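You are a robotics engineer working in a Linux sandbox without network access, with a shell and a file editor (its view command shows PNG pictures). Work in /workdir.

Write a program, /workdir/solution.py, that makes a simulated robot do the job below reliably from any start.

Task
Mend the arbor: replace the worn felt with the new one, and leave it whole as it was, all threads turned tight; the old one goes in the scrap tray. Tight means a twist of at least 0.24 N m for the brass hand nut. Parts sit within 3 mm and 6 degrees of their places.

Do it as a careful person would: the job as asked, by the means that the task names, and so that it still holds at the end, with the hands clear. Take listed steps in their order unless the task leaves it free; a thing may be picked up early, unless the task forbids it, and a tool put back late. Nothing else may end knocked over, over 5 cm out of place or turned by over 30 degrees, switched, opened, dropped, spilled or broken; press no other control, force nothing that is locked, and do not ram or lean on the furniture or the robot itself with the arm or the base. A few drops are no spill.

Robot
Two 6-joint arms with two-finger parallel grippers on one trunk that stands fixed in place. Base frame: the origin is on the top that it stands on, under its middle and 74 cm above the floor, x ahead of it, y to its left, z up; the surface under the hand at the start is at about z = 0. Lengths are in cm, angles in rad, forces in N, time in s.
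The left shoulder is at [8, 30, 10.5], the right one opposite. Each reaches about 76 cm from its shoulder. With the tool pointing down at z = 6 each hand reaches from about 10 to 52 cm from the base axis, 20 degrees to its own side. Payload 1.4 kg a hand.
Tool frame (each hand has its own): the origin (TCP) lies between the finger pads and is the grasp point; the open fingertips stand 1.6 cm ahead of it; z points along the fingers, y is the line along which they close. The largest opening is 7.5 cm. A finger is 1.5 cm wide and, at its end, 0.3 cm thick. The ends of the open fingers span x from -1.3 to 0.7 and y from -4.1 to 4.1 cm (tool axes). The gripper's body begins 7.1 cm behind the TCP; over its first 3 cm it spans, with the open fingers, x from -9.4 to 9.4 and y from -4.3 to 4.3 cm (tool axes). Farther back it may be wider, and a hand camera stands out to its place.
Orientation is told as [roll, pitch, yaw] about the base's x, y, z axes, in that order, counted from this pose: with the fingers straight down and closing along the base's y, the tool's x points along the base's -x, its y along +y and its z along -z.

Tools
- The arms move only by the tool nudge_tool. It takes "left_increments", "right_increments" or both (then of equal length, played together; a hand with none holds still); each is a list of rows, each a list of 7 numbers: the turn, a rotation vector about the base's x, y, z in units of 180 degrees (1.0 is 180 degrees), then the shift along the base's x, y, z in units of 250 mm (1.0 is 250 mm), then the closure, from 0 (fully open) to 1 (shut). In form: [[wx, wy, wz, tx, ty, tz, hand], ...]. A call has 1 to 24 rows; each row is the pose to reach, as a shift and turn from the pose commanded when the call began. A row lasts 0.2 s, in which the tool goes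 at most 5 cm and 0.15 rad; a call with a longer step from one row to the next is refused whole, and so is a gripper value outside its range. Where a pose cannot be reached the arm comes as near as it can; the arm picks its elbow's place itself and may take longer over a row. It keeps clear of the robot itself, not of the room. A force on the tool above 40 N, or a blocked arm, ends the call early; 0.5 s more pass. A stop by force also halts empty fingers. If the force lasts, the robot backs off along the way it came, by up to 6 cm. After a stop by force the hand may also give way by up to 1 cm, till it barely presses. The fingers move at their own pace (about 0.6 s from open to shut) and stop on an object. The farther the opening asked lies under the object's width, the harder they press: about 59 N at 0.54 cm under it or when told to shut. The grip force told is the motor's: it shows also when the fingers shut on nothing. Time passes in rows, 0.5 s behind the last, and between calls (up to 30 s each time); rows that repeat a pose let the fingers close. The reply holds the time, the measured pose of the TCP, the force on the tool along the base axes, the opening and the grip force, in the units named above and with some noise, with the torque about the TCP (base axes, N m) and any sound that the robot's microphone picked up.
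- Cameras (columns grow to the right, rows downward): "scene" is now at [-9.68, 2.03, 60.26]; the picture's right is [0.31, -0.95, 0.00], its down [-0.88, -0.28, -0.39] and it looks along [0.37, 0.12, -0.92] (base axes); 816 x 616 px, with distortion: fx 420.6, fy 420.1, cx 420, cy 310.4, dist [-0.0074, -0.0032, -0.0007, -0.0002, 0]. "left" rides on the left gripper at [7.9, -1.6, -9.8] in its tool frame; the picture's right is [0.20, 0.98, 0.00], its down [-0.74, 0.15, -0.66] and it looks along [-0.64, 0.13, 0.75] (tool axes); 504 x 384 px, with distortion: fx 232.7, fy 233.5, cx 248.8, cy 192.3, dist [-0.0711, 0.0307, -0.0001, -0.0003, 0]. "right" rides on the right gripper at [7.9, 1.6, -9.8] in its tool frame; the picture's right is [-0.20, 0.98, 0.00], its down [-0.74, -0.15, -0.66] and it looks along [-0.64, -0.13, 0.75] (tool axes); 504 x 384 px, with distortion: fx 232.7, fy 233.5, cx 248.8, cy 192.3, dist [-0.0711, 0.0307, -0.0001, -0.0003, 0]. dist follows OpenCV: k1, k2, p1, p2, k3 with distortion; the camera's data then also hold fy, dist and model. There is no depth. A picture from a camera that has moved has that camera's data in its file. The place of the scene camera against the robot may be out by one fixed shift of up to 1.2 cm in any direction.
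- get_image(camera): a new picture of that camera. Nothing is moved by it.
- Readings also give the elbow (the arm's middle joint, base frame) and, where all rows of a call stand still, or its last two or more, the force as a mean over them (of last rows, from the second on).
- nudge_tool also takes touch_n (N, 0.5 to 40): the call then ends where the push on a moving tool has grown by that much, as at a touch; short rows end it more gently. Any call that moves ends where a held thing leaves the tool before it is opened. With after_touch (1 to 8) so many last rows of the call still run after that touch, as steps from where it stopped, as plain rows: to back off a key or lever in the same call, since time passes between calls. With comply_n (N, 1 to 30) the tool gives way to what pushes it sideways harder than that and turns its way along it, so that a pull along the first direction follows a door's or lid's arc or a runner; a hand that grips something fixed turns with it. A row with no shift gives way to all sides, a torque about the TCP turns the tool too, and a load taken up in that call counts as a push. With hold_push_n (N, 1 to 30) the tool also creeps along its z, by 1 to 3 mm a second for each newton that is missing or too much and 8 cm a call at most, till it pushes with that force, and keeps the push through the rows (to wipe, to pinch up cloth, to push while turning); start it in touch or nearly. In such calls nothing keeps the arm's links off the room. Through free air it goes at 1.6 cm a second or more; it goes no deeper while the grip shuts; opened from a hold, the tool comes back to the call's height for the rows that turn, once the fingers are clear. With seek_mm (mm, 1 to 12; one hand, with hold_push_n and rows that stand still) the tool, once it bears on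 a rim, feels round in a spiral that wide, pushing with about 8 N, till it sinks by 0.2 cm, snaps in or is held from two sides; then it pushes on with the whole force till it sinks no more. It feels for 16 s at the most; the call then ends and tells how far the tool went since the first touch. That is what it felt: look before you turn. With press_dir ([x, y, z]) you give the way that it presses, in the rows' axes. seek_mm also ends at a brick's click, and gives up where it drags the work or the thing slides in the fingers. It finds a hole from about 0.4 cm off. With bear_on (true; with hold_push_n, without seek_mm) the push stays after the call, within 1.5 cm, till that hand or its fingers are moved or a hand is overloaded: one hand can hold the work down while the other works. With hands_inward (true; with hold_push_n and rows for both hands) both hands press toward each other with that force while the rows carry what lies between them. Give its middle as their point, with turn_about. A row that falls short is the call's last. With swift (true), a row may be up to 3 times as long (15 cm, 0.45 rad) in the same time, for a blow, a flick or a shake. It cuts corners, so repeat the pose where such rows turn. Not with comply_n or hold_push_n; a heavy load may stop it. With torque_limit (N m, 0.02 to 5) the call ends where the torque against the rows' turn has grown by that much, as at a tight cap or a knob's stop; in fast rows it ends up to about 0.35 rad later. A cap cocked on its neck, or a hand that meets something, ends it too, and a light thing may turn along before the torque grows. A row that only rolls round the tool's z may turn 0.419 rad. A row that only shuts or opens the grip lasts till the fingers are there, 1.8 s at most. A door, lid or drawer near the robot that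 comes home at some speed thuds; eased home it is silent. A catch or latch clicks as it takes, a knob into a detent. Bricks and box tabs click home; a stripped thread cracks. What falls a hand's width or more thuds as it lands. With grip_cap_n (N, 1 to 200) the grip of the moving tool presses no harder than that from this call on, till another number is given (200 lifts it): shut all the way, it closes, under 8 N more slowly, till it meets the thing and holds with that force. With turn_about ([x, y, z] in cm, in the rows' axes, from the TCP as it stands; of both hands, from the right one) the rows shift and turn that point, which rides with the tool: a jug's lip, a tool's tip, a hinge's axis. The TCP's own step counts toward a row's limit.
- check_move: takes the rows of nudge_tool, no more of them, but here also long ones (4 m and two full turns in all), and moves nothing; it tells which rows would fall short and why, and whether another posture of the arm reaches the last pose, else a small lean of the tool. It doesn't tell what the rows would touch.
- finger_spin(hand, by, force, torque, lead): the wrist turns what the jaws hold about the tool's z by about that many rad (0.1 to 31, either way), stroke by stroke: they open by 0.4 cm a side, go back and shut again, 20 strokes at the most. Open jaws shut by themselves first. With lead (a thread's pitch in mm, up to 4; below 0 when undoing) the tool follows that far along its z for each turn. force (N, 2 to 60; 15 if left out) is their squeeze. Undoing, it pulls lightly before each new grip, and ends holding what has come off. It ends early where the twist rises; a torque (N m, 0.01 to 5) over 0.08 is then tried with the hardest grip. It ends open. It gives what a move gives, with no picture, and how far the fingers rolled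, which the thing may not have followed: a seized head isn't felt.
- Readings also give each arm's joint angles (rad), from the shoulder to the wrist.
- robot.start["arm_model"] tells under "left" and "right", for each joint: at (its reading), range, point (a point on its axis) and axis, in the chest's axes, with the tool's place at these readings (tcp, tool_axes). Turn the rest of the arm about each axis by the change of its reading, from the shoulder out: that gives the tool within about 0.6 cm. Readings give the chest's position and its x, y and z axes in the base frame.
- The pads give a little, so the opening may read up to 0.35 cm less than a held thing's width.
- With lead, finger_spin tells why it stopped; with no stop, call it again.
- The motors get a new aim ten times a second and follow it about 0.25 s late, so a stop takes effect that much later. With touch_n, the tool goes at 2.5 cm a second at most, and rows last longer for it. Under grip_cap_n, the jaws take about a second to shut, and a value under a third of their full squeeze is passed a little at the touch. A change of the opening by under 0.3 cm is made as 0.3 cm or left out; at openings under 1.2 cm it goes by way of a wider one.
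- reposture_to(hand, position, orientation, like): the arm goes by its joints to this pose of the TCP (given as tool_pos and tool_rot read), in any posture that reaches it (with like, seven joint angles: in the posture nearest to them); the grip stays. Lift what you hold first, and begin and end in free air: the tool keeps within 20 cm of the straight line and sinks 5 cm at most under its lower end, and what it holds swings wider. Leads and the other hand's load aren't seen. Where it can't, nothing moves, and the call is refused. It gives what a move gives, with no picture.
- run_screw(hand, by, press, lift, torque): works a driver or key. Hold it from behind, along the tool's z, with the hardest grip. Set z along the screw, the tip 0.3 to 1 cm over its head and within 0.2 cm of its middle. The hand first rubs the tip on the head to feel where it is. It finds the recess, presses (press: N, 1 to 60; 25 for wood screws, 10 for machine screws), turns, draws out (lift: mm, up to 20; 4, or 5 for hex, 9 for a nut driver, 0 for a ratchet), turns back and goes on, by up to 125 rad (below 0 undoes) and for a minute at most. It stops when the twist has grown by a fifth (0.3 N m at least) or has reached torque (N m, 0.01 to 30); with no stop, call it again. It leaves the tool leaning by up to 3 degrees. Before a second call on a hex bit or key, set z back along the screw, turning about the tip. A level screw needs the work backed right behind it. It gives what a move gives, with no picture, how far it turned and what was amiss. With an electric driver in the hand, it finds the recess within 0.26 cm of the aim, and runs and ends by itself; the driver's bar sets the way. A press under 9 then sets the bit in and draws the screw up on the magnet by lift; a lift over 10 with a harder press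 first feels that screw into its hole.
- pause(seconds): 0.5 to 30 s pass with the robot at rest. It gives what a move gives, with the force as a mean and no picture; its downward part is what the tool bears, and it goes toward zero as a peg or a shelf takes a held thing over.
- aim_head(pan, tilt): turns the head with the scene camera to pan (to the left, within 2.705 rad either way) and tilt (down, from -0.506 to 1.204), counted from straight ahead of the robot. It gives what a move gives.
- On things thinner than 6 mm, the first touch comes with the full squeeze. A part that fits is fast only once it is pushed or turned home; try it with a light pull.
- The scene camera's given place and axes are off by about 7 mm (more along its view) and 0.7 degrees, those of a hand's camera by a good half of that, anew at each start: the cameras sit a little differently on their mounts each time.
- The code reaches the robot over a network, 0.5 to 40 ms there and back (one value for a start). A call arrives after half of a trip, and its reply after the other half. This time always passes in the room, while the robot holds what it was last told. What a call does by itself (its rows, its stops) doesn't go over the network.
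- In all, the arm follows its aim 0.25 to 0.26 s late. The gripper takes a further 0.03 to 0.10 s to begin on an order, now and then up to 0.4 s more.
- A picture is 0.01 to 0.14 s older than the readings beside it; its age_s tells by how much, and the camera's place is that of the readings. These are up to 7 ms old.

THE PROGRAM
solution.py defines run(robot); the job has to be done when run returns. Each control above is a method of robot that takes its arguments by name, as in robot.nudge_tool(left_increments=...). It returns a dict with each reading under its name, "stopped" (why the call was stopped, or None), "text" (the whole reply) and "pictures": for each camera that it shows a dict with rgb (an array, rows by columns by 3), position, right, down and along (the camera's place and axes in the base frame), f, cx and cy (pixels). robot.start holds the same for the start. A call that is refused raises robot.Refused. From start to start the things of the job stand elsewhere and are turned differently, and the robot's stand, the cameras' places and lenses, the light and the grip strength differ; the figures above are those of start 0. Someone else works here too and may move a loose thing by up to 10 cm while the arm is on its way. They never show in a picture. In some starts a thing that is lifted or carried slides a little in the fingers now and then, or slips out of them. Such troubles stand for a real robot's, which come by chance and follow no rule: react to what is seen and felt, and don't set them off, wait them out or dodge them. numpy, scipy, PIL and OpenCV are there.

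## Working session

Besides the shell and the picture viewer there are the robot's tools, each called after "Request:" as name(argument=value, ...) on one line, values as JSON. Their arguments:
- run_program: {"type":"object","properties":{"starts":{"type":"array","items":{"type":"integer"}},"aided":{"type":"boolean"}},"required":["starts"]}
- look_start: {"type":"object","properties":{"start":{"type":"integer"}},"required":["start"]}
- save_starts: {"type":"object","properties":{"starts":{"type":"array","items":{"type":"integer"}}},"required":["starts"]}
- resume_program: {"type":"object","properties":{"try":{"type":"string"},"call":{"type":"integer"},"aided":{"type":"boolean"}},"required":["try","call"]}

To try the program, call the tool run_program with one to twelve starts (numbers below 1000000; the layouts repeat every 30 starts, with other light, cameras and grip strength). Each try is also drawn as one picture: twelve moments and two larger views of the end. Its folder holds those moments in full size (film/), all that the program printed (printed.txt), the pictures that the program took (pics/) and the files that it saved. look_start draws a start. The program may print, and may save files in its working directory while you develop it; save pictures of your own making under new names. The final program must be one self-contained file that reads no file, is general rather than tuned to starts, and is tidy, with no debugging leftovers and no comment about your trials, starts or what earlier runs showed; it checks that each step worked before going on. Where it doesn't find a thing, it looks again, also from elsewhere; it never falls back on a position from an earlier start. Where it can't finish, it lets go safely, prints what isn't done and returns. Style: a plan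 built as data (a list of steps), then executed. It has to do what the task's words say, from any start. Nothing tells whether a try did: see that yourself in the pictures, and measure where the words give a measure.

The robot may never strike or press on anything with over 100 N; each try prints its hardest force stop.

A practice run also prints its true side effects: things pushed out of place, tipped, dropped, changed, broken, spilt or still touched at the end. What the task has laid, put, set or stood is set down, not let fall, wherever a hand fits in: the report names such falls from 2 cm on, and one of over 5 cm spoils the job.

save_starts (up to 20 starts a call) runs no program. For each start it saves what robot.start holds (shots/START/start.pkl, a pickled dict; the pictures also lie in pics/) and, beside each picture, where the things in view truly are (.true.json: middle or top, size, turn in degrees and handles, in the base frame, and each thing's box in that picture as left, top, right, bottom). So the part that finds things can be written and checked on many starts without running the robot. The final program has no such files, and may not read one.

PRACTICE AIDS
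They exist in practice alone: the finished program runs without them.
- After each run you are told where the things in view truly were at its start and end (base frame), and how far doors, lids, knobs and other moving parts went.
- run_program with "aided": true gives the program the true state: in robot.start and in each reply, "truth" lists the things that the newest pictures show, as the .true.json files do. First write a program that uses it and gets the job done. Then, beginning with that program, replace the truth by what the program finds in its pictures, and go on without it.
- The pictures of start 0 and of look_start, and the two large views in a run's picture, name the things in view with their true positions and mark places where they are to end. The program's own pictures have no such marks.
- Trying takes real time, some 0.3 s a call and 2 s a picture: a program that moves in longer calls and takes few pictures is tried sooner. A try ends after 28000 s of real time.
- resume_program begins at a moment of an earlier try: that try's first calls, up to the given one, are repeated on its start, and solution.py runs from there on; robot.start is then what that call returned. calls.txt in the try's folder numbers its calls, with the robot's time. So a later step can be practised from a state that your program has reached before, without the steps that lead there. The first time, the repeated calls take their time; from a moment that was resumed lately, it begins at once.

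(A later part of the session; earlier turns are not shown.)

Request:
run_program(starts=[2,5,13,14,17,19,20,21,22,23,25,28], aided=true)

```text
start 2: the program ran to its end; ended at 638 s after 357 calls; force stops 0; side effects: none; picture: runs/037_start2/film.png
truly, at the start (base frame, cm): new felt middle [25.6, 18.8, 1.3], turned -44.0 degrees; steel flange middle [19.0, 7.0, 11.5], turned -90.0 degrees; brass hand nut middle [19.0, 7.0, 12.9], turned -90.0 degrees; worn felt middle [19.0, 7.0, 9.7], turned -90.0 degrees; tray top [15.0, -10.0, 0.4], turned -90.0 degrees; gauge holder middle [23.0, 50.0, 2.4], turned -90.0 degrees; black clamp knob middle [9.0, 45.0, 1.1], turned 90.0 degrees; leaflet middle [45.6, 4.5, 13.3], turned -90.0 degrees; blue gauge arm middle [10.4, 53.0, 1.2], turned -86.0 degrees; scrap tray middle [15.0, -10.0, 1.5], turned -90.0 degrees; leaflet middle [41.9, 68.0, 13.3], turned -90.0 degrees; granite gauge stand middle [18.0, 68.0, 9.1], turned -90.0 degrees
truly, at the end (base frame, cm): new felt middle [19.0, 7.0, 9.6], turned -81.0 degrees; steel flange middle [19.0, 7.0, 11.4], turned -85.0 degrees; brass hand nut middle [19.0, 7.0, 12.9], turned 162.0 degrees; worn felt middle [14.6, -10.8, 1.7], turned -107.0 degrees; tray top [15.0, -10.0, 0.4], turned -90.0 degrees; scrap tray middle [15.0, -10.0, 1.5], turned -90.0 degrees; leaflet middle [45.6, 4.5, 13.3], turned -90.0 degrees; black clamp knob middle [9.0, 45.0, 1.1], turned 90.0 degrees
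The arbor is mended.
undo -0.97 -0.75 11 Fz 1 nut 162.0 twists 3
calls 358 real 643 cpu 22 troubles []

start 5: the program ran to its end; ended at 636 s after 384 calls; force stops 0; side effects: none; picture: runs/037_start5/film.png
truly, at the start (base frame, cm): new felt middle [24.2, 28.2, 1.3], turned 32.0 degrees; steel flange middle [19.0, 7.0, 11.5], turned -90.0 degrees; brass hand nut middle [19.0, 7.0, 12.9], turned -90.0 degrees; worn felt middle [19.0, 7.0, 9.7], turned -90.0 degrees; tray top [15.0, -10.0, 0.4], turned -90.0 degrees; gauge holder middle [23.0, 50.0, 2.4], turned -90.0 degrees; leaflet middle [40.3, 3.7, 13.3], turned -93.0 degrees; black clamp knob middle [9.0, 45.0, 1.1], turned 90.0 degrees; blue gauge arm middle [10.4, 53.0, 1.2], turned -86.0 degrees; scrap tray middle [15.0, -10.0, 1.5], turned -90.0 degrees; leaflet middle [41.9, 68.0, 13.3], turned -90.0 degrees; granite gauge stand middle [18.0, 68.0, 9.1], turned -90.0 degrees
truly, at the end (base frame, cm): new felt middle [19.0, 7.0, 9.6], turned -65.0 degrees; steel flange middle [19.0, 7.0, 11.4], turned -90.0 degrees; brass hand nut middle [19.0, 7.0, 12.9], turned -155.0 degrees; worn felt middle [14.9, -9.8, 1.7], turned -130.0 degrees; tray top [15.0, -10.0, 0.4], turned -90.0 degrees; leaflet middle [40.3, 3.7, 13.3], turned -93.0 degrees; scrap tray middle [15.0, -10.0, 1.5], turned -90.0 degrees; black clamp knob middle [9.0, 45.0, 1.1], turned 90.0 degrees
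The arbor is mended.
undo -1.0 -0.83 9 Fz 0 nut -155.0 twists 4
calls 385 real 620 cpu 21 troubles []

start 13: the program ran to its end; ended at 646 s after 396 calls; force stops 1, the hardest at 46 N; side effects: none; picture: runs/037_start13/film.png
truly, at the start (base frame, cm): new felt middle [10.9, 8.8, 1.3], turned 133.0 degrees; steel flange middle [19.0, 7.0, 11.5], turned -90.0 degrees; brass hand nut middle [19.0, 7.0, 12.9], turned -90.0 degrees; worn felt middle [19.0, 7.0, 9.7], turned -90.0 degrees; tray top [15.0, -10.0, 0.4], turned -90.0 degrees; gauge holder middle [23.0, 50.0, 2.4], turned -90.0 degrees; black clamp knob middle [9.0, 45.0, 1.1], turned 90.0 degrees; leaflet middle [40.4, 2.6, 13.3], turned -96.0 degrees; blue gauge arm middle [10.4, 53.0, 1.2], turned -86.0 degrees; scrap tray middle [15.0, -10.0, 1.5], turned -90.0 degrees; leaflet middle [41.9, 68.0, 13.3], turned -90.0 degrees
truly, at the end (base frame, cm): new felt middle [19.0, 7.0, 9.6], turned -136.0 degrees; steel flange middle [19.0, 7.0, 11.4], turned -106.0 degrees; brass hand nut middle [19.0, 7.0, 12.9], turned 176.0 degrees; worn felt middle [15.0, -10.2, 1.7], turned -130.0 degrees; tray top [15.0, -10.0, 0.4], turned -90.0 degrees; leaflet middle [40.4, 2.6, 13.3], turned -96.0 degrees; scrap tray middle [15.0, -10.0, 1.5], turned -90.0 degrees; black clamp knob middle [9.0, 45.0, 1.1], turned 90.0 degrees
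put the new felt on the spindle: the arm was stopped (stopped in row 2 (left hand): the force on the tool passed its limit at 46 N (the readings are from after the stop); the commanded pose is now the measured one)
The arbor is mended.
undo -0.99 -0.69 11 Fz 0 nut 176.0 twists 4
calls 397 real 669 cpu 21 troubles ['TROUBLE in steer the arm was stopped (stopped in row 2 (left hand): the force on the tool ']

start 14: the program ran to its end; ended at 649 s after 420 calls; force stops 0; side effects: none; picture: runs/037_start14/film.png
truly, at the start (base frame, cm): new felt middle [9.5, 15.0, 1.3], turned -42.0 degrees; steel flange middle [19.0, 7.0, 11.5], turned -90.0 degrees; brass hand nut middle [19.0, 7.0, 12.9], turned -90.0 degrees; worn felt middle [19.0, 7.0, 9.7], turned -90.0 degrees; tray top [15.0, -10.0, 0.4], turned -90.0 degrees; leaflet middle [37.5, 4.6, 13.3], turned -78.0 degrees; dial gauge middle [23.0, 50.0, 6.2], turned -90.0 degrees; gauge holder middle [23.0, 50.0, 2.4], turned -90.0 degrees; scrap tray middle [15.0, -10.0, 1.5], turned -90.0 degrees; black clamp knob middle [9.0, 45.0, 1.1], turned 90.0 degrees; leaflet middle [41.9, 68.0, 13.3], turned -90.0 degrees; blue gauge arm middle [10.4, 53.0, 1.2], turned -86.0 degrees
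truly, at the end (base frame, cm): new felt middle [19.0, 7.0, 9.6], turned -72.0 degrees; steel flange middle [19.0, 7.0, 11.4], turned -94.0 degrees; brass hand nut middle [19.0, 7.0, 12.9], turned -93.0 degrees; worn felt middle [15.2, -9.9, 1.7], turned -107.0 degrees; tray top [15.0, -10.0, 0.4], turned -90.0 degrees; leaflet middle [37.5, 4.6, 13.3], turned -78.0 degrees; scrap tray middle [15.0, -10.0, 1.5], turned -90.0 degrees; black clamp knob middle [9.0, 45.0, 1.1], turned 90.0 degrees
put the new felt on the spindle: the part slipped out of the fingers
The arbor is mended.
undo -0.33 -0.14 8 Fz 3 nut -93.0 twists 4
calls 421 real 647 cpu 21 troubles ['TROUBLE in pick_up the part slipped out of the fingers [(0.9, 30), (0.11, 74), (0.97, 116)']

start 17: the program ran to its end; ended at 306 s after 186 calls; force stops 0; side effects: pa worn was dropped, not set down; picture: runs/037_start17/film.png
truly, at the start (base frame, cm): new felt middle [22.9, 29.7, 1.3], turned 160.0 degrees; steel flange middle [19.0, 7.0, 11.5], turned -90.0 degrees; brass hand nut middle [19.0, 7.0, 12.9], turned -90.0 degrees; worn felt middle [19.0, 7.0, 9.7], turned -90.0 degrees; tray top [15.0, -10.0, 0.4], turned -90.0 degrees; dial gauge middle [23.0, 50.0, 6.2], turned -90.0 degrees; leaflet middle [37.7, -2.5, 13.3], turned -80.0 degrees; gauge holder middle [23.0, 50.0, 2.4], turned -90.0 degrees; scrap tray middle [15.0, -10.0, 1.5], turned -90.0 degrees; black clamp knob middle [9.0, 45.0, 1.1], turned 90.0 degrees; leaflet middle [41.9, 68.0, 13.3], turned -90.0 degrees; blue gauge arm middle [10.4, 53.0, 1.2], turned -86.0 degrees
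truly, at the end (base frame, cm): new felt middle [22.9, 29.7, 1.3], turned 160.0 degrees; steel flange middle [5.1, 13.9, 0.6], turned -54.0 degrees; brass hand nut middle [14.2, 17.4, 1.0], turned 160.0 degrees; worn felt middle [24.6, -0.7, 1.9], turned -134.0 degrees; tray top [15.0, -10.2, 0.4], turned -92.0 degrees; leaflet middle [37.7, -2.5, 13.3], turned -80.0 degrees; scrap tray middle [15.0, -10.2, 1.5], turned -92.0 degrees
put the worn felt in the scrap tray: the part slipped out of the fingers
put the worn felt in the scrap tray: the worn felt is not where it should be
put the worn felt in the scrap tray: the worn felt is not where it should be
put the worn felt in the scrap tray: the worn felt is not where it should be
put the worn felt in the scrap tray: the worn felt is not where it should be
put the worn felt in the scrap tray: the worn felt is not where it should be
Not done: put the worn felt in the scrap tray; put the new felt on the spindle; put the flange back; screw the nut down; tighten the nut; take the hand away
calls 187 real 315 cpu 24 troubles ['TROUBLE in travel the part slipped out of the fingers []', 'TROUBLE in steer the worn felt is not where it should be [(0.64, 14), (0.57, 14), (0.27, 1', 'TROUBLE in steer the worn felt is not where it should be [(0.96, 118), (0.11, 75)]', 'TROUBLE in steer the worn felt is not where it should be [(0.5, 16), (0.32, 117), (0.16, 8', 'TROUBLE in steer the worn felt is not where it should be [(0.95, 119), (0.23, 53)]', 'TROUBLE in steer the worn felt is not where it should be [(0.57, 14), (0.21, 42), (0.29, 1']

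start 19: the program ran to its end; ended at 679 s after 396 calls; force stops 0; side effects: none; picture: runs/037_start19/film.png
truly, at the start (base frame, cm): new felt middle [2.6, 10.6, 1.3], turned -62.0 degrees; steel flange middle [19.0, 7.0, 11.5], turned -90.0 degrees; brass hand nut middle [19.0, 7.0, 12.9], turned -90.0 degrees; worn felt middle [19.0, 7.0, 9.7], turned -90.0 degrees; tray top [15.0, -10.0, 0.4], turned -90.0 degrees; dial gauge middle [23.0, 50.0, 6.2], turned -90.0 degrees; gauge holder middle [23.0, 50.0, 2.4], turned -90.0 degrees; leaflet middle [34.1, -0.9, 13.3], turned -88.0 degrees; scrap tray middle [15.0, -10.0, 1.5], turned -90.0 degrees; black clamp knob middle [9.0, 45.0, 1.1], turned 90.0 degrees; leaflet middle [41.9, 68.0, 13.3], turned -90.0 degrees; blue gauge arm middle [10.4, 53.0, 1.2], turned -86.0 degrees; granite gauge stand middle [18.0, 68.0, 9.1], turned -90.0 degrees
truly, at the end (base frame, cm): new felt middle [19.0, 7.0, 9.6], turned -133.0 degrees; steel flange middle [19.0, 7.0, 11.4], turned -79.0 degrees; brass hand nut middle [19.0, 7.0, 12.9], turned 165.0 degrees; worn felt middle [14.9, -9.7, 1.7], turned -130.0 degrees; tray top [15.0, -10.0, 0.4], turned -90.0 degrees; leaflet middle [34.1, -0.9, 13.3], turned -88.0 degrees; scrap tray middle [15.0, -10.0, 1.5], turned -90.0 degrees; black clamp knob middle [9.0, 45.0, 1.1], turned 90.0 degrees
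The arbor is mended.
undo -0.89 -0.64 12 Fz 0 nut 165.0 twists 5
calls 397 real 704 cpu 22 troubles []

start 20: the program ran to its end; ended at 342 s after 302 calls; force stops 0; side effects: none; picture: runs/037_start20/film.png
truly, at the start (base frame, cm): new felt middle [9.9, 10.1, 1.3], turned 120.0 degrees; steel flange middle [19.0, 7.0, 11.5], turned -90.0 degrees; brass hand nut middle [19.0, 7.0, 12.9], turned -90.0 degrees; worn felt middle [19.0, 7.0, 9.7], turned -90.0 degrees; tray top [15.0, -10.0, 0.4], turned -90.0 degrees; leaflet middle [42.3, 9.7, 13.3], turned -86.0 degrees; gauge holder middle [23.0, 50.0, 2.4], turned -90.0 degrees; black clamp knob middle [9.0, 45.0, 1.1], turned 90.0 degrees; blue gauge arm middle [10.4, 53.0, 1.2], turned -86.0 degrees; scrap tray middle [15.0, -10.0, 1.5], turned -90.0 degrees; leaflet middle [41.9, 68.0, 13.3], turned -90.0 degrees; granite gauge stand middle [18.0, 68.0, 9.1], turned -90.0 degrees
truly, at the end (base frame, cm): new felt middle [19.0, 7.0, 9.7], turned -165.0 degrees; steel flange middle [4.1, 14.9, 0.6], turned 173.0 degrees; brass hand nut middle [23.0, 20.1, 1.0], turned -101.0 degrees; worn felt middle [15.2, -10.1, 1.7], turned -129.0 degrees; tray top [15.0, -10.0, 0.4], turned -90.0 degrees; scrap tray middle [15.0, -10.0, 1.5], turned -90.0 degrees; black clamp knob middle [9.0, 45.0, 1.1], turned 90.0 degrees; leaflet middle [42.3, 9.7, 13.3], turned -86.0 degrees; blue gauge arm middle [10.4, 53.0, 1.2], turned -86.0 degrees; gauge holder middle [23.0, 50.0, 2.4], turned -90.0 degrees
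put the flange back: the steel flange is not where it should be
put the flange back: the part slipped out of the fingers
put the flange back: the fingers did not close on the steel flange
put the flange back: the hand cannot get down there
put the flange back: the hand cannot get down there
put the flange back: the hand cannot get down there
Not done: put the flange back; screw the nut down; tighten the nut; take the hand away
calls 303 real 353 cpu 21 troubles ['TROUBLE in steer the steel flange is not where it should be [(0.83, 84), (0.61, 84)]', 'TROUBLE in travel the part slipped out of the fingers []', 'TROUBLE in grip the fingers did not close on the steel flange []', 'TROUBLE in pick_up the hand cannot get down there []', 'TROUBLE in pick_up the hand cannot get down there []', 'TROUBLE in pick_up the hand cannot get down there []']

start 21: the program ran to its end; ended at 647 s after 415 calls; force stops 0; side effects: none; picture: runs/037_start21/film.png
truly, at the start (base frame, cm): new felt middle [8.8, 10.5, 1.3], turned 45.0 degrees; steel flange middle [19.0, 7.0, 11.5], turned -90.0 degrees; brass hand nut middle [19.0, 7.0, 12.9], turned -90.0 degrees; worn felt middle [19.0, 7.0, 9.7], turned -90.0 degrees; tray top [15.0, -10.0, 0.4], turned -90.0 degrees; dial gauge middle [23.0, 50.0, 6.2], turned -90.0 degrees; leaflet middle [39.0, 3.4, 13.3], turned -82.0 degrees; gauge holder middle [23.0, 50.0, 2.4], turned -90.0 degrees; scrap tray middle [15.0, -10.0, 1.5], turned -90.0 degrees; black clamp knob middle [9.0, 45.0, 1.1], turned 90.0 degrees; leaflet middle [41.9, 68.0, 13.3], turned -90.0 degrees; blue gauge arm middle [10.4, 53.0, 1.2], turned -86.0 degrees; granite gauge stand middle [18.0, 68.0, 9.1], turned -90.0 degrees
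truly, at the end (base frame, cm): new felt middle [19.0, 7.0, 9.6], turned -24.0 degrees; steel flange middle [19.0, 7.0, 11.4], turned -106.0 degrees; brass hand nut middle [19.0, 7.0, 12.9], turned -126.0 degrees; worn felt middle [15.4, -10.0, 1.7], turned -107.0 degrees; tray top [15.0, -10.0, 0.4], turned -90.0 degrees; leaflet middle [39.0, 3.4, 13.3], turned -82.0 degrees; scrap tray middle [15.0, -10.0, 1.5], turned -90.0 degrees; black clamp knob middle [9.0, 45.0, 1.1], turned 90.0 degrees
put the new felt on the spindle: the new felt is not where it should be
The arbor is mended.
undo -0.88 -0.67 12 Fz -0 nut -126.0 twists 6
calls 416 real 652 cpu 21 troubles ['TROUBLE in steer the new felt is not where it should be [(0.29, 42), (0.14, 42), (0.18, 84']

start 22: the program ran to its end; ended at 254 s after 329 calls; force stops 0; side effects: none; picture: runs/037_start22/film.png
truly, at the start (base frame, cm): new felt middle [1.0, 15.0, 1.3], turned -156.0 degrees; steel flange middle [19.0, 7.0, 11.5], turned -90.0 degrees; brass hand nut middle [19.0, 7.0, 12.9], turned -90.0 degrees; worn felt middle [19.0, 7.0, 9.7], turned -90.0 degrees; tray top [15.0, -10.0, 0.4], turned -90.0 degrees; leaflet middle [45.2, 15.1, 13.3], turned -94.0 degrees; dial gauge middle [23.0, 50.0, 6.2], turned -90.0 degrees; gauge holder middle [23.0, 50.0, 2.4], turned -90.0 degrees; black clamp knob middle [9.0, 45.0, 1.1], turned 90.0 degrees; blue gauge arm middle [10.4, 53.0, 1.2], turned -86.0 degrees; scrap tray middle [15.0, -10.0, 1.5], turned -90.0 degrees; leaflet middle [41.9, 68.0, 13.3], turned -90.0 degrees; granite gauge stand middle [18.0, 68.0, 9.1], turned -90.0 degrees
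truly, at the end (base frame, cm): new felt middle [1.0, 15.0, 1.3], turned -156.0 degrees; steel flange middle [15.7, 20.9, 0.6], turned -24.0 degrees; worn felt middle [15.3, -10.0, 1.7], turned -107.0 degrees; tray top [15.0, -10.0, 0.4], turned -90.0 degrees; scrap tray middle [15.0, -10.0, 1.5], turned -90.0 degrees; leaflet middle [45.2, 15.1, 13.3], turned -94.0 degrees
put the new felt on the spindle: the hand cannot get down there
put the new felt on the spindle: the hand cannot get down there
put the new felt on the spindle: the hand cannot get down there
put the new felt on the spindle: the hand cannot get down there
put the new felt on the spindle: the hand cannot get down there
put the new felt on the spindle: the hand cannot get down there
Not done: put the new felt on the spindle; put the flange back; screw the nut down; tighten the nut; take the hand away
calls 330 real 298 cpu 15 troubles ['TROUBLE in pick_up the hand cannot get down there []', 'TROUBLE in pick_up the hand cannot get down there []', 'TROUBLE in pick_up the hand cannot get down there []', 'TROUBLE in pick_up the hand cannot get down there []', 'TROUBLE in pick_up the hand cannot get down there []', 'TROUBLE in pick_up the hand cannot get down there []']

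start 23: the program ran to its end; ended at 320 s after 220 calls; force stops 0; side effects: none; picture: runs/037_start23/film.png
truly, at the start (base frame, cm): new felt middle [19.3, 20.7, 1.3], turned 142.0 degrees; steel flange middle [19.0, 7.0, 11.5], turned -90.0 degrees; brass hand nut middle [19.0, 7.0, 12.9], turned -90.0 degrees; worn felt middle [19.0, 7.0, 9.7], turned -90.0 degrees; tray top [15.0, -10.0, 0.4], turned -90.0 degrees; leaflet middle [45.1, 16.5, 13.3], turned -110.0 degrees; dial gauge middle [23.0, 50.0, 6.2], turned -90.0 degrees; gauge holder middle [23.0, 50.0, 2.4], turned -90.0 degrees; scrap tray middle [15.0, -10.0, 1.5], turned -90.0 degrees; black clamp knob middle [9.0, 45.0, 1.1], turned 90.0 degrees; leaflet middle [41.9, 68.0, 13.3], turned -90.0 degrees; blue gauge arm middle [10.4, 53.0, 1.2], turned -86.0 degrees
truly, at the end (base frame, cm): new felt middle [19.0, 7.0, 9.7], turned 88.0 degrees; steel flange middle [27.9, -16.8, 0.6], turned -131.0 degrees; brass hand nut middle [7.9, 13.7, 1.0], turned 127.0 degrees; worn felt middle [15.0, -10.2, 1.7], turned -108.0 degrees; tray top [15.0, -10.0, 0.4], turned -90.0 degrees; scrap tray middle [15.0, -10.0, 1.5], turned -90.0 degrees; leaflet middle [45.1, 16.5, 13.3], turned -110.0 degrees
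put the flange back: the steel flange is not where it should be
put the flange back: the hand cannot get down there
put the flange back: the hand cannot get down there
put the flange back: the hand cannot get down there
put the flange back: the hand cannot get down there
put the flange back: the hand cannot get down there
Not done: put the flange back; screw the nut down; tighten the nut; take the hand away
calls 221 real 324 cpu 16 troubles ['TROUBLE in steer the steel flange is not where it should be [(0.98, 84)]', 'TROUBLE in pick_up the hand cannot get down there []', 'TROUBLE in pick_up the hand cannot get down there []', 'TROUBLE in pick_up the hand cannot get down there []', 'TROUBLE in pick_up the hand cannot get down there []', 'TROUBLE in pick_up the hand cannot get down there []']

start 25: the program ran to its end; ended at 739 s after 467 calls; force stops 0; side effects: none; picture: runs/037_start25/film.png
truly, at the start (base frame, cm): new felt middle [16.8, 24.5, 1.3], turned -33.0 degrees; steel flange middle [19.0, 7.0, 11.5], turned -90.0 degrees; brass hand nut middle [19.0, 7.0, 12.9], turned -90.0 degrees; worn felt middle [19.0, 7.0, 9.7], turned -90.0 degrees; tray top [15.0, -10.0, 0.4], turned -90.0 degrees; dial gauge middle [23.0, 50.0, 6.2], turned -90.0 degrees; gauge holder middle [23.0, 50.0, 2.4], turned -90.0 degrees; scrap tray middle [15.0, -10.0, 1.5], turned -90.0 degrees; leaflet middle [35.6, -0.9, 13.3], turned -96.0 degrees; black clamp knob middle [9.0, 45.0, 1.1], turned 90.0 degrees; leaflet middle [41.9, 68.0, 13.3], turned -90.0 degrees; blue gauge arm middle [10.4, 53.0, 1.2], turned -86.0 degrees; granite gauge stand middle [18.0, 68.0, 9.1], turned -90.0 degrees
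truly, at the end (base frame, cm): new felt middle [19.0, 7.0, 9.6], turned -106.0 degrees; steel flange middle [19.0, 7.0, 11.4], turned -91.0 degrees; brass hand nut middle [19.0, 7.0, 12.9], turned -155.0 degrees; worn felt middle [14.8, -10.1, 1.7], turned -108.0 degrees; tray top [15.0, -10.0, 0.4], turned -90.0 degrees; leaflet middle [35.6, -0.9, 13.3], turned -96.0 degrees; scrap tray middle [15.0, -10.0, 1.5], turned -90.0 degrees; black clamp knob middle [9.0, 45.0, 1.1], turned 90.0 degrees
The arbor is mended.
undo -1.06 -0.88 9 Fz 0 nut -155.0 twists 10
calls 468 real 769 cpu 23 troubles []

start 28: the program ran to its end; ended at 679 s after 423 calls; force stops 0; side effects: none; picture: runs/037_start28/film.png
truly, at the start (base frame, cm): new felt middle [16.2, 18.3, 1.3], turned -88.0 degrees; steel flange middle [19.0, 7.0, 11.5], turned -90.0 degrees; brass hand nut middle [19.0, 7.0, 12.9], turned -90.0 degrees; worn felt middle [19.0, 7.0, 9.7], turned -90.0 degrees; tray top [15.0, -10.0, 0.4], turned -90.0 degrees; dial gauge middle [23.0, 50.0, 6.2], turned -90.0 degrees; gauge holder middle [23.0, 50.0, 2.4], turned -90.0 degrees; leaflet middle [38.0, 2.7, 13.3], turned -89.0 degrees; scrap tray middle [15.0, -10.0, 1.5], turned -90.0 degrees; black clamp knob middle [9.0, 45.0, 1.1], turned 90.0 degrees; leaflet middle [41.9, 68.0, 13.3], turned -90.0 degrees; blue gauge arm middle [10.4, 53.0, 1.2], turned -86.0 degrees; granite gauge stand middle [18.0, 68.0, 9.1], turned -90.0 degrees
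truly, at the end (base frame, cm): new felt middle [19.0, 7.0, 9.6], turned 159.0 degrees; steel flange middle [19.0, 7.0, 11.4], turned -81.0 degrees; brass hand nut middle [19.0, 7.0, 12.9], turned -161.0 degrees; worn felt middle [15.1, -9.8, 1.7], turned -130.0 degrees; tray top [15.0, -10.0, 0.4], turned -90.0 degrees; leaflet middle [38.0, 2.7, 13.3], turned -89.0 degrees; scrap tray middle [15.0, -10.0, 1.5], turned -90.0 degrees; black clamp knob middle [9.0, 45.0, 1.1], turned 90.0 degrees
The arbor is mended.
undo -0.99 -0.82 11 Fz 0 nut -161.0 twists 5
calls 424 real 702 cpu 20 troubles []
```

```bash
cd /workdir; t(){ grep -n -B$2 -A$3 -m$4 'TROUBLE' runs/037_start$1/trace.txt | cut -c1-170 | sed 's/Mz [-0-9.]* //'; }; echo == 13; t 13 14 22 1; echo == 17; t 17 12 40 1; echo == 22; grep 'check' runs/037_start22/trace.txt | sort | uniq -c | sort -rn | head -3
```

```text
== 13
234- travel [10.63  8.31  7.5   1.32]
235-   #135 t241 n19 d [-4.11 18.21  0.83] w1.71 -> [9.83 7.77 8.12] yaw-0.009 F [-1.2, 0.3, 1.4] gap 7.49
236-   #136 pic left
237-   find STEEL [ 2.36 15.59  0.66] tilt[-0.   0.2] [(0.69, 70), (0.26, 27)]
238-   find CREAM [11.01  8.66  2.5 ] tilt[-0.2  0.1] [(0.97, 117)]
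239-   #137 t245 n14 d [ 0.35  0.46 -3.26] w-0.00 -> [10.05  7.67  7.01] yaw-0.021 F [-6.3, 3.6, 18.0] gap 7.49
240-   #138 pic left
241-   find STEEL [ 2.37 15.62  0.6 ] tilt[-0.   0.2] [(0.69, 67), (0.32, 22), (0.21, 43)]
242-   find CREAM [11.03  8.74  2.34] tilt[-0.2  0. ] [(0.95, 117)]
243-   #139 t248 n13 d [ 0.16  0.62 -2.3 ] w0.01 -> [10.01  7.96  6.58] yaw-0.023 F [-14.2, 8.3, 34.5] gap 7.45
244-   #140 pic left
245-   find STEEL [ 2.17 15.69  0.75] tilt[-0.1  0.2] [(0.68, 65), (0.21, 43)]
246-   find CREAM [10.9   9.01  1.99] tilt[ 0.  -0.3] [(0.94, 117)]
247-   #141 t249 n13 d [ 0.09  0.61 -2.22] w0.01 -> [9.8  8.33 7.2 ] yaw-0.023 F [0.1, 1.4, 4.0] gap 7.49 stops so far: 1, the hardest at 46 N stopped in row 2 (l
248:   TROUBLE in steer the arm was stopped (stopped in row 2 (left hand): the force on the tool passed its limit at 46 N (the readings are from after the stop); the comm
249-recover .
250-  #142 t250 n1 d [0. 0. 0.] w0.00 -> [9.81 8.32 7.2 ] yaw-0.023 F [-2.0, 0.8, 6.9] gap 7.49 stops so far: 1, the hardest at 46 N
251-  #143 t251 n1 d [-0.   0.   0.6] w0.00 -> [9.86 8.25 7.25] yaw-0.025 F [-1.9, 3.8, -1.5] gap 7.49 stops so far: 1, the hardest at 46 N
252-pick_up new felt
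253-  #144 t251 n1 d [0. 0. 0.] w0.00 -> [9.91 8.21 7.25] yaw-0.023 F [0.1, 1.1, 0.4] gap 7.49 stops so far: 1, the hardest at 46 N
254- travel [10.9   9.01  7.5  -1.32]
255-   #146 t257 n24 d [-0.29  6.21  2.7 ] w-2.61 -> [ 9.75 14.06  9.94] yaw-2.633 F [0.9, -1.6, 0.0] gap 7.49 stops so far: 1, the hardest at 46 N
256-   #147 t258 n2 d [ 0.25 -5.33 -2.54] w0.01 -> [10.11  8.95  7.21] yaw-2.623 F [-0.9, 0.1, 0.9] gap 7.49 stops so far: 1, the hardest at 46 N
257-   #148 pic left
258-   find STEEL [ 1.85 15.32  0.9 ] tilt[0.1 0.1] [(0.98, 84), (0.11, 84)]
259-   find CREAM [10.81  8.63  2.62] tilt[-0.1  0.2] [(0.93, 118)]
260-   #149 t261 n13 d [-0.09 -0.38 -2.61] w0.00 -> [9.87 8.46 4.67] yaw-2.630 F [0.2, 1.5, -1.1] gap 7.49 stops so far: 1, the hardest at 46 N
261-   #150 pic left
262-   find STEEL None [(0.13, 84), (0.16, 50)]
263-   find CREAM [10.74  8.64  2.62] tilt[-0.1  0.3] [(0.91, 117)]
264-  #151 t263 n4 d [ 0.04  0.1  -2.34] w0.01 -> [9.92 8.5  2.48] yaw-2.621 F [0.3, -0.4, 0.9] gap 7.49 stops so far: 1, the hardest at 46 N
265-  #152 pic left
266-  find STEEL None [(0.2, 80), (0.12, 50)]
267-  find CREAM [10.77  8.65  2.62] tilt[-0.1  0.4] [(0.97, 116)]
268-  #153 t264 n1 d [ 0.05  0.07 -0.17] w-0.00 -> [9.9  8.59 2.23] yaw-2.620 F [-0.5, 0.1, -0.9] gap 7.49 stops so far: 1, the hardest at 46 N
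269-   #154 t266 n1 d [0. 0. 0.] w0.00 -> [9.95 8.58 2.23] yaw-2.620 F [-0.1, -1.6, 0.7] gap 5.34 stops so far: 1, the hardest at 46 N
270-  #155 t268 n6 d [-0.    0.04  5.18] w-0.00 -> [9.99 8.69 7.23] yaw-2.622 F [-0.7, 0.4, -1.4] gap 5.34 stops so far: 1, the hardest at 46 N
== 17
209-   arbor [-0.06 -0.07  0.  ] tilt[ 0.1 -0. ] [(0.89, 148)] tool [19.07  7.14 10.6 ]
210-   #119 t226 n11 d [-0.17 -0.09  0.1 ] w0.00 -> [18.89  6.52 10.83] yaw-1.080 F [-2.2, 3.7, -2.6] gap 7.51
211-   #120 pic left
212-   arbor [-0.07 -0.04  0.01] tilt[ 0.1 -0.1] [(0.91, 146)] tool [18.89  7.05 10.69]
213-   #121 t228 n1 d [0. 0. 0.] w0.00 -> [19.01  6.51 10.89] yaw-1.077 F [-0.4, 1.0, 1.1] gap 5.34
214- lift_off
215-   #122 t230 n8 d [-0.03  0.05  6.06] w0.00 -> [18.91  6.53 16.94] yaw-1.080 F [-0.3, 1.6, -2.3] gap 5.71
216-    #123 pic left [('worn ', [18.9, 7.0, 15.7], 0)]
217-   grasp [-0.08 -0.   -0.19] tilt[ 0.1 -0. ] [(0.86, 87), (0.84, 87)]
218-come_over ([15.2  -9.83  0.  ]) 0.40
219- travel [15.2  -9.83  7.5   0.  ]
220-   #125 t233 n10 d [ -4.11 -16.9   -9.27] w-0.29 -> [18.53 -4.78 12.69] yaw-1.405 F [-0.8, 1.8, -0.8] gap 3.74 stopped in row 8 (left hand): the held thing l
221:   TROUBLE in travel the part slipped out of the fingers []
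222-recover .
223-   #126 t234 n1 d [0. 0. 0.] w0.00 -> [18.55 -4.77 12.69] yaw-1.405 F [-0.3, -0.6, -0.1] gap 7.08
224-  #127 t235 n1 d [0. 0. 0.] w0.00 -> [18.53 -4.77 12.69] yaw-1.405 F [0.0, 0.9, 0.3] gap 7.48
225- #128 pic left [('worn ', [24.6, -0.7, 1.9], 13)]
226- find SOOT None [(0.37, 112), (0.08, 71), (0.2, 91), (0.13, 61)]
227- #129 pic scene []
228- find SOOT [24.87 -0.79  2.53] tilt[-0.  -0.1] [(0.63, 99), (0.25, 80), (0.15, 123), (0.22, 81)]
229-pick_up worn felt
230-  #130 t236 n1 d [0. 0. 0.] w0.00 -> [18.53 -4.77 12.69] yaw-1.405 F [-0.5, -0.6, -0.3] gap 7.48
231- travel [24.87 -0.79  7.5  -1.12]
232-   #132 t239 n7 d [ 6.11  3.29 -5.  ] w-0.76 -> [24.58 -1.46  7.56] yaw-2.163 F [2.8, -6.3, 2.2] gap 7.48
233-   #133 pic left
234-   find STEEL None [(0.64, 14), (0.57, 14)]
235-   find SOOT None [(0.27, 117)]
236-   TROUBLE in steer the worn felt is not where it should be [(0.64, 14), (0.57, 14), (0.27, 117)]
237-recover .
238-  #134 t240 n1 d [0. 0. 0.] w0.00 -> [24.56 -1.44  7.54] yaw-2.163 F [0.0, -1.9, -0.1] gap 7.48
239- #135 pic left
240- find SOOT None [(0.11, 110), (0.14, 108), (0.06, 36), (0.02, 64)]
241- #136 pic scene [('new f', [22.9, 29.7, 1.3], 0)]
242- find SOOT None [(0.2, 122), (0.34, 122), (0.32, 97), (0.33, 122)]
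243- #137 t243 n8 d [-0.    0.16  9.43] w1.11 -> [24.54 -1.37 16.79] yaw-1.065 F [-2.7, 6.0, -5.6] gap 7.48
244- #138 pic left
245- find SOOT None [(0.52, 109), (0.28, 64), (0.2, 104), (0.12, 41)]
246- #139 t246 n12 d [-0.01  0.21  0.22] w1.51 -> [24.66 -1.15 17.2 ] yaw0.455 F [3.4, -6.1, 3.9] gap 7.48
247- #140 pic left
248- find SOOT [22.89 29.31  2.84] tilt[0.  0.4] [(0.58, 105), (0.1, 87), (0.23, 52), (0.9, 121)]
249-pick_up worn felt
250-  #141 t247 n1 d [0. 0. 0.] w0.00 -> [24.65 -1.15 17.17] yaw0.455 F [1.4, -1.5, 1.3] gap 7.48
251- travel [22.89 29.31  7.5  -0.71]
252-   #143 t252 n23 d [-1.14 30.19 -9.5 ] w-1.23 -> [23.51 29.06  7.88] yaw-0.775 F [1.7, -1.4, 2.9] gap 7.48
253-   #144 pic left
254-   find CREAM [22.34 30.03  2.35] tilt[ 0.2 -0.1] [(0.96, 118)]
255-   find BRASS None [(0.11, 75)]
256-   TROUBLE in steer the worn felt is not where it should be [(0.96, 118), (0.11, 75)]
257-recover .
258-  #145 t253 n1 d [0. 0. 0.] w0.00 -> [23.5  29.07  7.89] yaw-0.775 F [2.4, -1.2, 0.9] gap 7.48
259- #146 pic left
260- find SOOT None [(0.29, 35), (0.23, 26)]
261- #147 pic scene
== 22
     10   check left hand would fall short: row 1, 2 (row 1: the arm would meet the robot's body; short by 16.9 cm and 1.082 rad; another posture 
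     10   check left hand would fall short: row 1, 2 (row 1: the arm would meet the robot's body; short by 16.9 cm and 1.03 rad; another posture o
     10   check left hand would fall short: row 1, 2 (row 1: the arm would meet the robot's body; short by 16.8 cm and 0.96 rad; another posture o
```

```bash
cd /workdir; t(){ grep -n -B$2 -A$3 -m$4 'TROUBLE' runs/037_start$1/trace.txt | cut -c1-170 | sed 's/Mz [-0-9.]* //'; }; echo == 20; t 20 12 16 3 | grep -v check; echo == 23; t 23 8 10 1;  grep -E 'set_down|steel' runs/037_start23/trace.txt | cut -c1-120 | head -20
```

```text
== 20
279-  arbor [-0.09  0.03  0.02] tilt[-0.  -0.2] [(0.86, 145)] tool [18.52  6.69 14.28]
280- gauge 10.97 (0.97, 64) of 3
281- #161 t282 n2 d [-0.02  0.03  2.51] w0.00 -> [19.17  7.6  17.24] yaw-1.054 F [1.4, -4.3, 1.2] gap 7.09
282-pick_up steel flange
283-  #162 t284 n1 d [0. 0. 0.] w0.00 -> [19.1   7.58 17.23] yaw-1.053 F [-0.5, 0.8, -0.1] gap 6.09
284- travel [ 0.28 13.39  7.5  -1.12]
285-   #164 t288 n18 d [-18.32   6.24  -9.53] w-1.95 -> [ 0.84 13.91  7.61] yaw-3.000 F [1.3, 1.1, -0.8] gap 6.09
286-   #165 pic left
287-   find STEEL [ 0.23 13.36  1.13] tilt[0.2 0.1] [(0.83, 84)]
288-   #166 t292 n15 d [ 0.05  0.07 -4.19] w0.00 -> [ 0.83 13.97  3.46] yaw-3.002 F [0.0, -0.5, -0.3] gap 6.09
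289-   #167 pic left
290-   find STEEL None [(0.61, 84)]
291:   TROUBLE in steer the steel flange is not where it should be [(0.83, 84), (0.61, 84)]
292-recover .
293-  #168 t293 n1 d [0. 0. 0.] w0.00 -> [ 0.83 13.97  3.46] yaw-3.002 F [-0.3, 0.3, 0.9] gap 7.5
294-  #169 t294 n5 d [0.02 0.04 4.24] w-0.00 -> [ 0.84 13.91  7.63] yaw-3.004 F [1.4, 0.6, -1.5] gap 7.5
295- #170 pic left
296- find STEEL [ 0.25 13.4   1.15] tilt[0.2 0.1] [(0.76, 84), (0.15, 39), (0.09, 75), (0.24, 51)]
297-pick_up steel flange
298-  #171 t296 n1 d [0. 0. 0.] w0.00 -> [ 0.87 13.91  7.7 ] yaw-3.000 F [-0.3, -0.6, -0.7] gap 5.88
299- travel [ 0.25 13.4   7.5  -1.12]
300-   #173 t297 n1 d [-0.12 -0.09 -0.  ] w-0.00 -> [ 0.78 13.92  7.66] yaw-3.007 F [0.7, 2.4, 0.2] gap 5.88
301-   #174 pic left
302-   find STEEL [ 0.26 13.37  1.14] tilt[0.2 0.1] [(0.83, 84)]
303-   #175 t301 n15 d [ 0.13  0.08 -4.22] w0.00 -> [ 0.8  13.94  3.49] yaw-3.004 F [-0.7, -0.7, -0.2] gap 5.88
304-   #176 pic left
305-   find STEEL [ 0.35 13.41  1.43] tilt[0.3 0.1] [(0.77, 84)]
306-   #177 t304 n11 d [0.2  0.07 0.26] w-0.00 -> [ 1.   13.97  3.74] yaw-3.005 F [-0.1, -1.1, -0.2] gap 5.88
307-   #178 pic left
--
311-   find STEEL [ 0.17 13.34  1.24] tilt[0.1 0. ] [(0.65, 84)]
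312-  #181 t308 n3 d [ 0.07 -0.01 -1.38] w-0.00 -> [ 0.84 13.9   2.31] yaw-3.004 F [-0.3, 0.3, 2.8] gap 5.88
313-  #182 pic left
314-  find STEEL [ 0.32 13.43  1.49] tilt[0.2 0.3] [(0.9, 84), (0.2, 54)]
315-  #183 t309 n1 d [0.13 0.13 0.11] w-0.00 -> [ 0.92 13.89  2.3 ] yaw-3.014 F [-1.6, -0.5, 0.6] gap 5.88
316-   #184 t310 n1 d [0. 0. 0.] w0.00 -> [ 0.95 13.93  2.31] yaw-3.011 F [-1.1, -0.5, 3.4] gap 4.11
317-  #185 t312 n6 d [0.03 0.06 5.39] w-0.00 -> [ 1.06 14.2   7.42] yaw-3.012 F [0.9, 0.0, -1.7] gap 4.11
318-   #186 pic left [('steel', [0.6, 13.8, 5.6], 0)]
319-  grasp [-0.08  0.    0.6 ] tilt[-0.1 -0. ] [(0.8, 87), (0.9, 87)]
320-enter_spindle 0
321- travel (18.75,6.54,17.10,0)
322-   #187 t314 n21 d [18.27 -6.55 10.  ] w1.96 -> [ 6.04 15.43 10.38] yaw-2.595 F [-1.7, -1.9, 1.7] gap 2.33 stopped in row 5 (left hand): the held thing left 
323:   TROUBLE in travel the part slipped out of the fingers []
324-recover .
325-   #188 t315 n1 d [0. 0. 0.] w0.00 -> [ 6.03 15.43 10.38] yaw-2.597 F [-0.9, 0.2, 0.4] gap 5.54
326-  #189 t316 n1 d [0. 0. 0.] w0.00 -> [ 6.03 15.43 10.38] yaw-2.597 F [0.5, 0.8, 0.0] gap 7.5
327- #190 pic left [('steel', [4.1, 14.9, 0.6], 0)]
328- find STEEL [ 3.99 14.4   1.02] tilt[ 0.1 -0. ] [(0.98, 84), (0.21, 63), (0.41, 37), (0.29, 48)]
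329-pick_up steel flange
330-  #191 t317 n1 d [0. 0. 0.] w0.00 -> [ 6.03 15.43 10.38] yaw-2.597 F [0.4, -0.7, 0.1] gap 6.0
333- travel [ 3.99 14.4   7.5   0.91]
334-   #195 t323 n21 d [-1.73 -0.56 -2.48] w1.83 -> [ 4.25 14.68  8.03] yaw-0.766 F [0.3, -2.1, 2.1] gap 6.0
335-   #196 pic left
336-   find STEEL [ 4.18 14.57  0.99] tilt[-0.1 -0. ] [(0.96, 84)]
337-   #197 t327 n15 d [ 0.04  0.44 -4.53] w-0.00 -> [ 4.31 15.17  3.44] yaw-0.761 F [0.0, -0.5, 0.6] gap 6.0
338-   #198 pic left
339-   find STEEL [ 4.07 14.59  1.13] tilt[-0.   0.1] [(0.95, 84)]
340-   #199 t330 n11 d [-0.14 -0.03  0.17] w-0.00 -> [ 4.21 15.13  3.58] yaw-0.768 F [0.4, -0.4, -0.6] gap 6.0
341-   #200 pic left
342-   find STEEL [ 4.08 14.56  1.12] tilt[0.1 0.1] [(0.96, 84)]
343-  #201 t331 n3 d [-0.01 -0.01 -1.3 ] w0.00 -> [ 4.22 15.19  3.4 ] yaw-0.768 F [-0.3, 0.9, -0.4] gap 6.0 left hand out of reach, approached as far as the arm 
344-  #202 pic left
345-  find STEEL [ 4.07 14.57  1.14] tilt[0.1 0.1] [(0.98, 84)]
346-  #203 t332 n2 d [-0.01 -0.05 -1.1 ] w0.00 -> [ 4.21 15.19  3.4 ] yaw-0.768 F [-0.5, 0.9, -0.5] gap 6.0 left hand out of reach, approached as far as the arm ca
347-   #204 t333 n1 d [0. 0. 0.] w0.00 -> [ 4.2  15.19  3.4 ] yaw-0.768 F [-0.6, -0.1, -0.2] gap 0.0
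348:   TROUBLE in grip the fingers did not close on the steel flange []
349-recover .
350-  #205 t334 n1 d [0. 0. 0.] w0.00 -> [ 4.22 15.19  3.4 ] yaw-0.768 F [0.1, 0.5, -0.1] gap 7.46
351-  #206 t335 n5 d [-0.01  0.05  4.5 ] w0.00 -> [ 4.11 15.3   7.81] yaw-0.768 F [1.2, -0.6, -0.3] gap 7.46
352-pick_up steel flange
353-  #207 t336 n1 d [0. 0. 0.] w0.00 -> [ 4.16 15.21  7.83] yaw-0.768 F [0.8, 2.3, -1.7] gap 5.97
== 23
294-pick_up steel flange
295-  #171 t297 n1 d [0. 0. 0.] w0.00 -> [20.06  8.85 16.9 ] yaw-1.059 F [-0.4, -0.9, -1.0] gap 6.09
296- travel [30.54 -9.04  7.5  -0.1 ]
297-   #173 t299 n9 d [ 12.1  -15.72  -9.48] w-0.05 -> [32.14 -7.01  7.81] yaw-1.112 F [4.0, -4.5, 1.9] gap 6.09
298-   #174 pic left
299-   find STEEL [30.71 -8.93  1.13] tilt[-0.1  0.1] [(0.98, 84)]
300-   #175 t303 n15 d [ 0.03  0.32 -4.46] w-0.00 -> [32.25 -6.54  3.08] yaw-1.110 F [-0.7, 0.7, -0.6] gap 6.09
301-   #176 pic left [('steel', [27.9, -16.8, 0.6], 0)]
302:   TROUBLE in steer the steel flange is not where it should be [(0.98, 84)]
303-recover .
304-  #177 t304 n1 d [0. 0. 0.] w0.00 -> [32.22 -6.49  3.03] yaw-1.112 F [-1.0, 1.2, -0.3] gap 7.48
305-  #178 t306 n5 d [-0.01  0.01  4.41] w-0.00 -> [32.19 -6.4   7.04] yaw-1.115 F [0.2, 0.2, -1.4] gap 7.48
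306- #179 pic left
307- find STEEL [ 27.3  -17.63   1.24] tilt[-0.   0.2] [(1.0, 41), (0.3, 30), (0.17, 29), (0.13, 45)]
308-pick_up steel flange
309-  #180 t307 n1 d [0. 0. 0.] w0.00 -> [32.21 -6.34  7.29] yaw-1.116 F [2.4, -2.8, 1.0] gap 5.88
310-  check left hand would fall short: row 1 (row 1: joint 4 at its end (1 is at the shoulder); short by 8.5 cm and 1.676 rad; another postur
311-  check left hand would fall short: row 1 (row 1: joint 4 at its end (1 is at the shoulder); short by 8.5 cm and 1.676 rad; another postur
312-  check left hand would fall short: row 1 (row 1: joint 4 at its end (1 is at the shoulder); short by 6.9 cm and 1.292 rad; another postur
 #1 pic scene [('new f', [19.3, 20.7, 1.3], 0), ('steel', [19.0, 7.0, 11.5], 0), ('brass', [19.0, 7.0, 12.9], 0), ('worn
set_down [ 8.  13.5  0. ]
take_off steel flange
    #108 pic left [('steel', [19.1, 6.8, 15.2], 4)]
 #111 pic left [('steel', [30.9, -8.8, 6.3], 8)]
set_down [30.5 -9.   0. ]
  #117 pic left [('steel', [31.2, -8.3, 0.6], 0)]
set_down [ 14.29 -10.4    0.4 ]
pick_up steel flange
   #176 pic left [('steel', [27.9, -16.8, 0.6], 0)]
   TROUBLE in steer the steel flange is not where it should be [(0.98, 84)]
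pick_up steel flange
pick_up steel flange
pick_up steel flange
pick_up steel flange
pick_up steel flange
```

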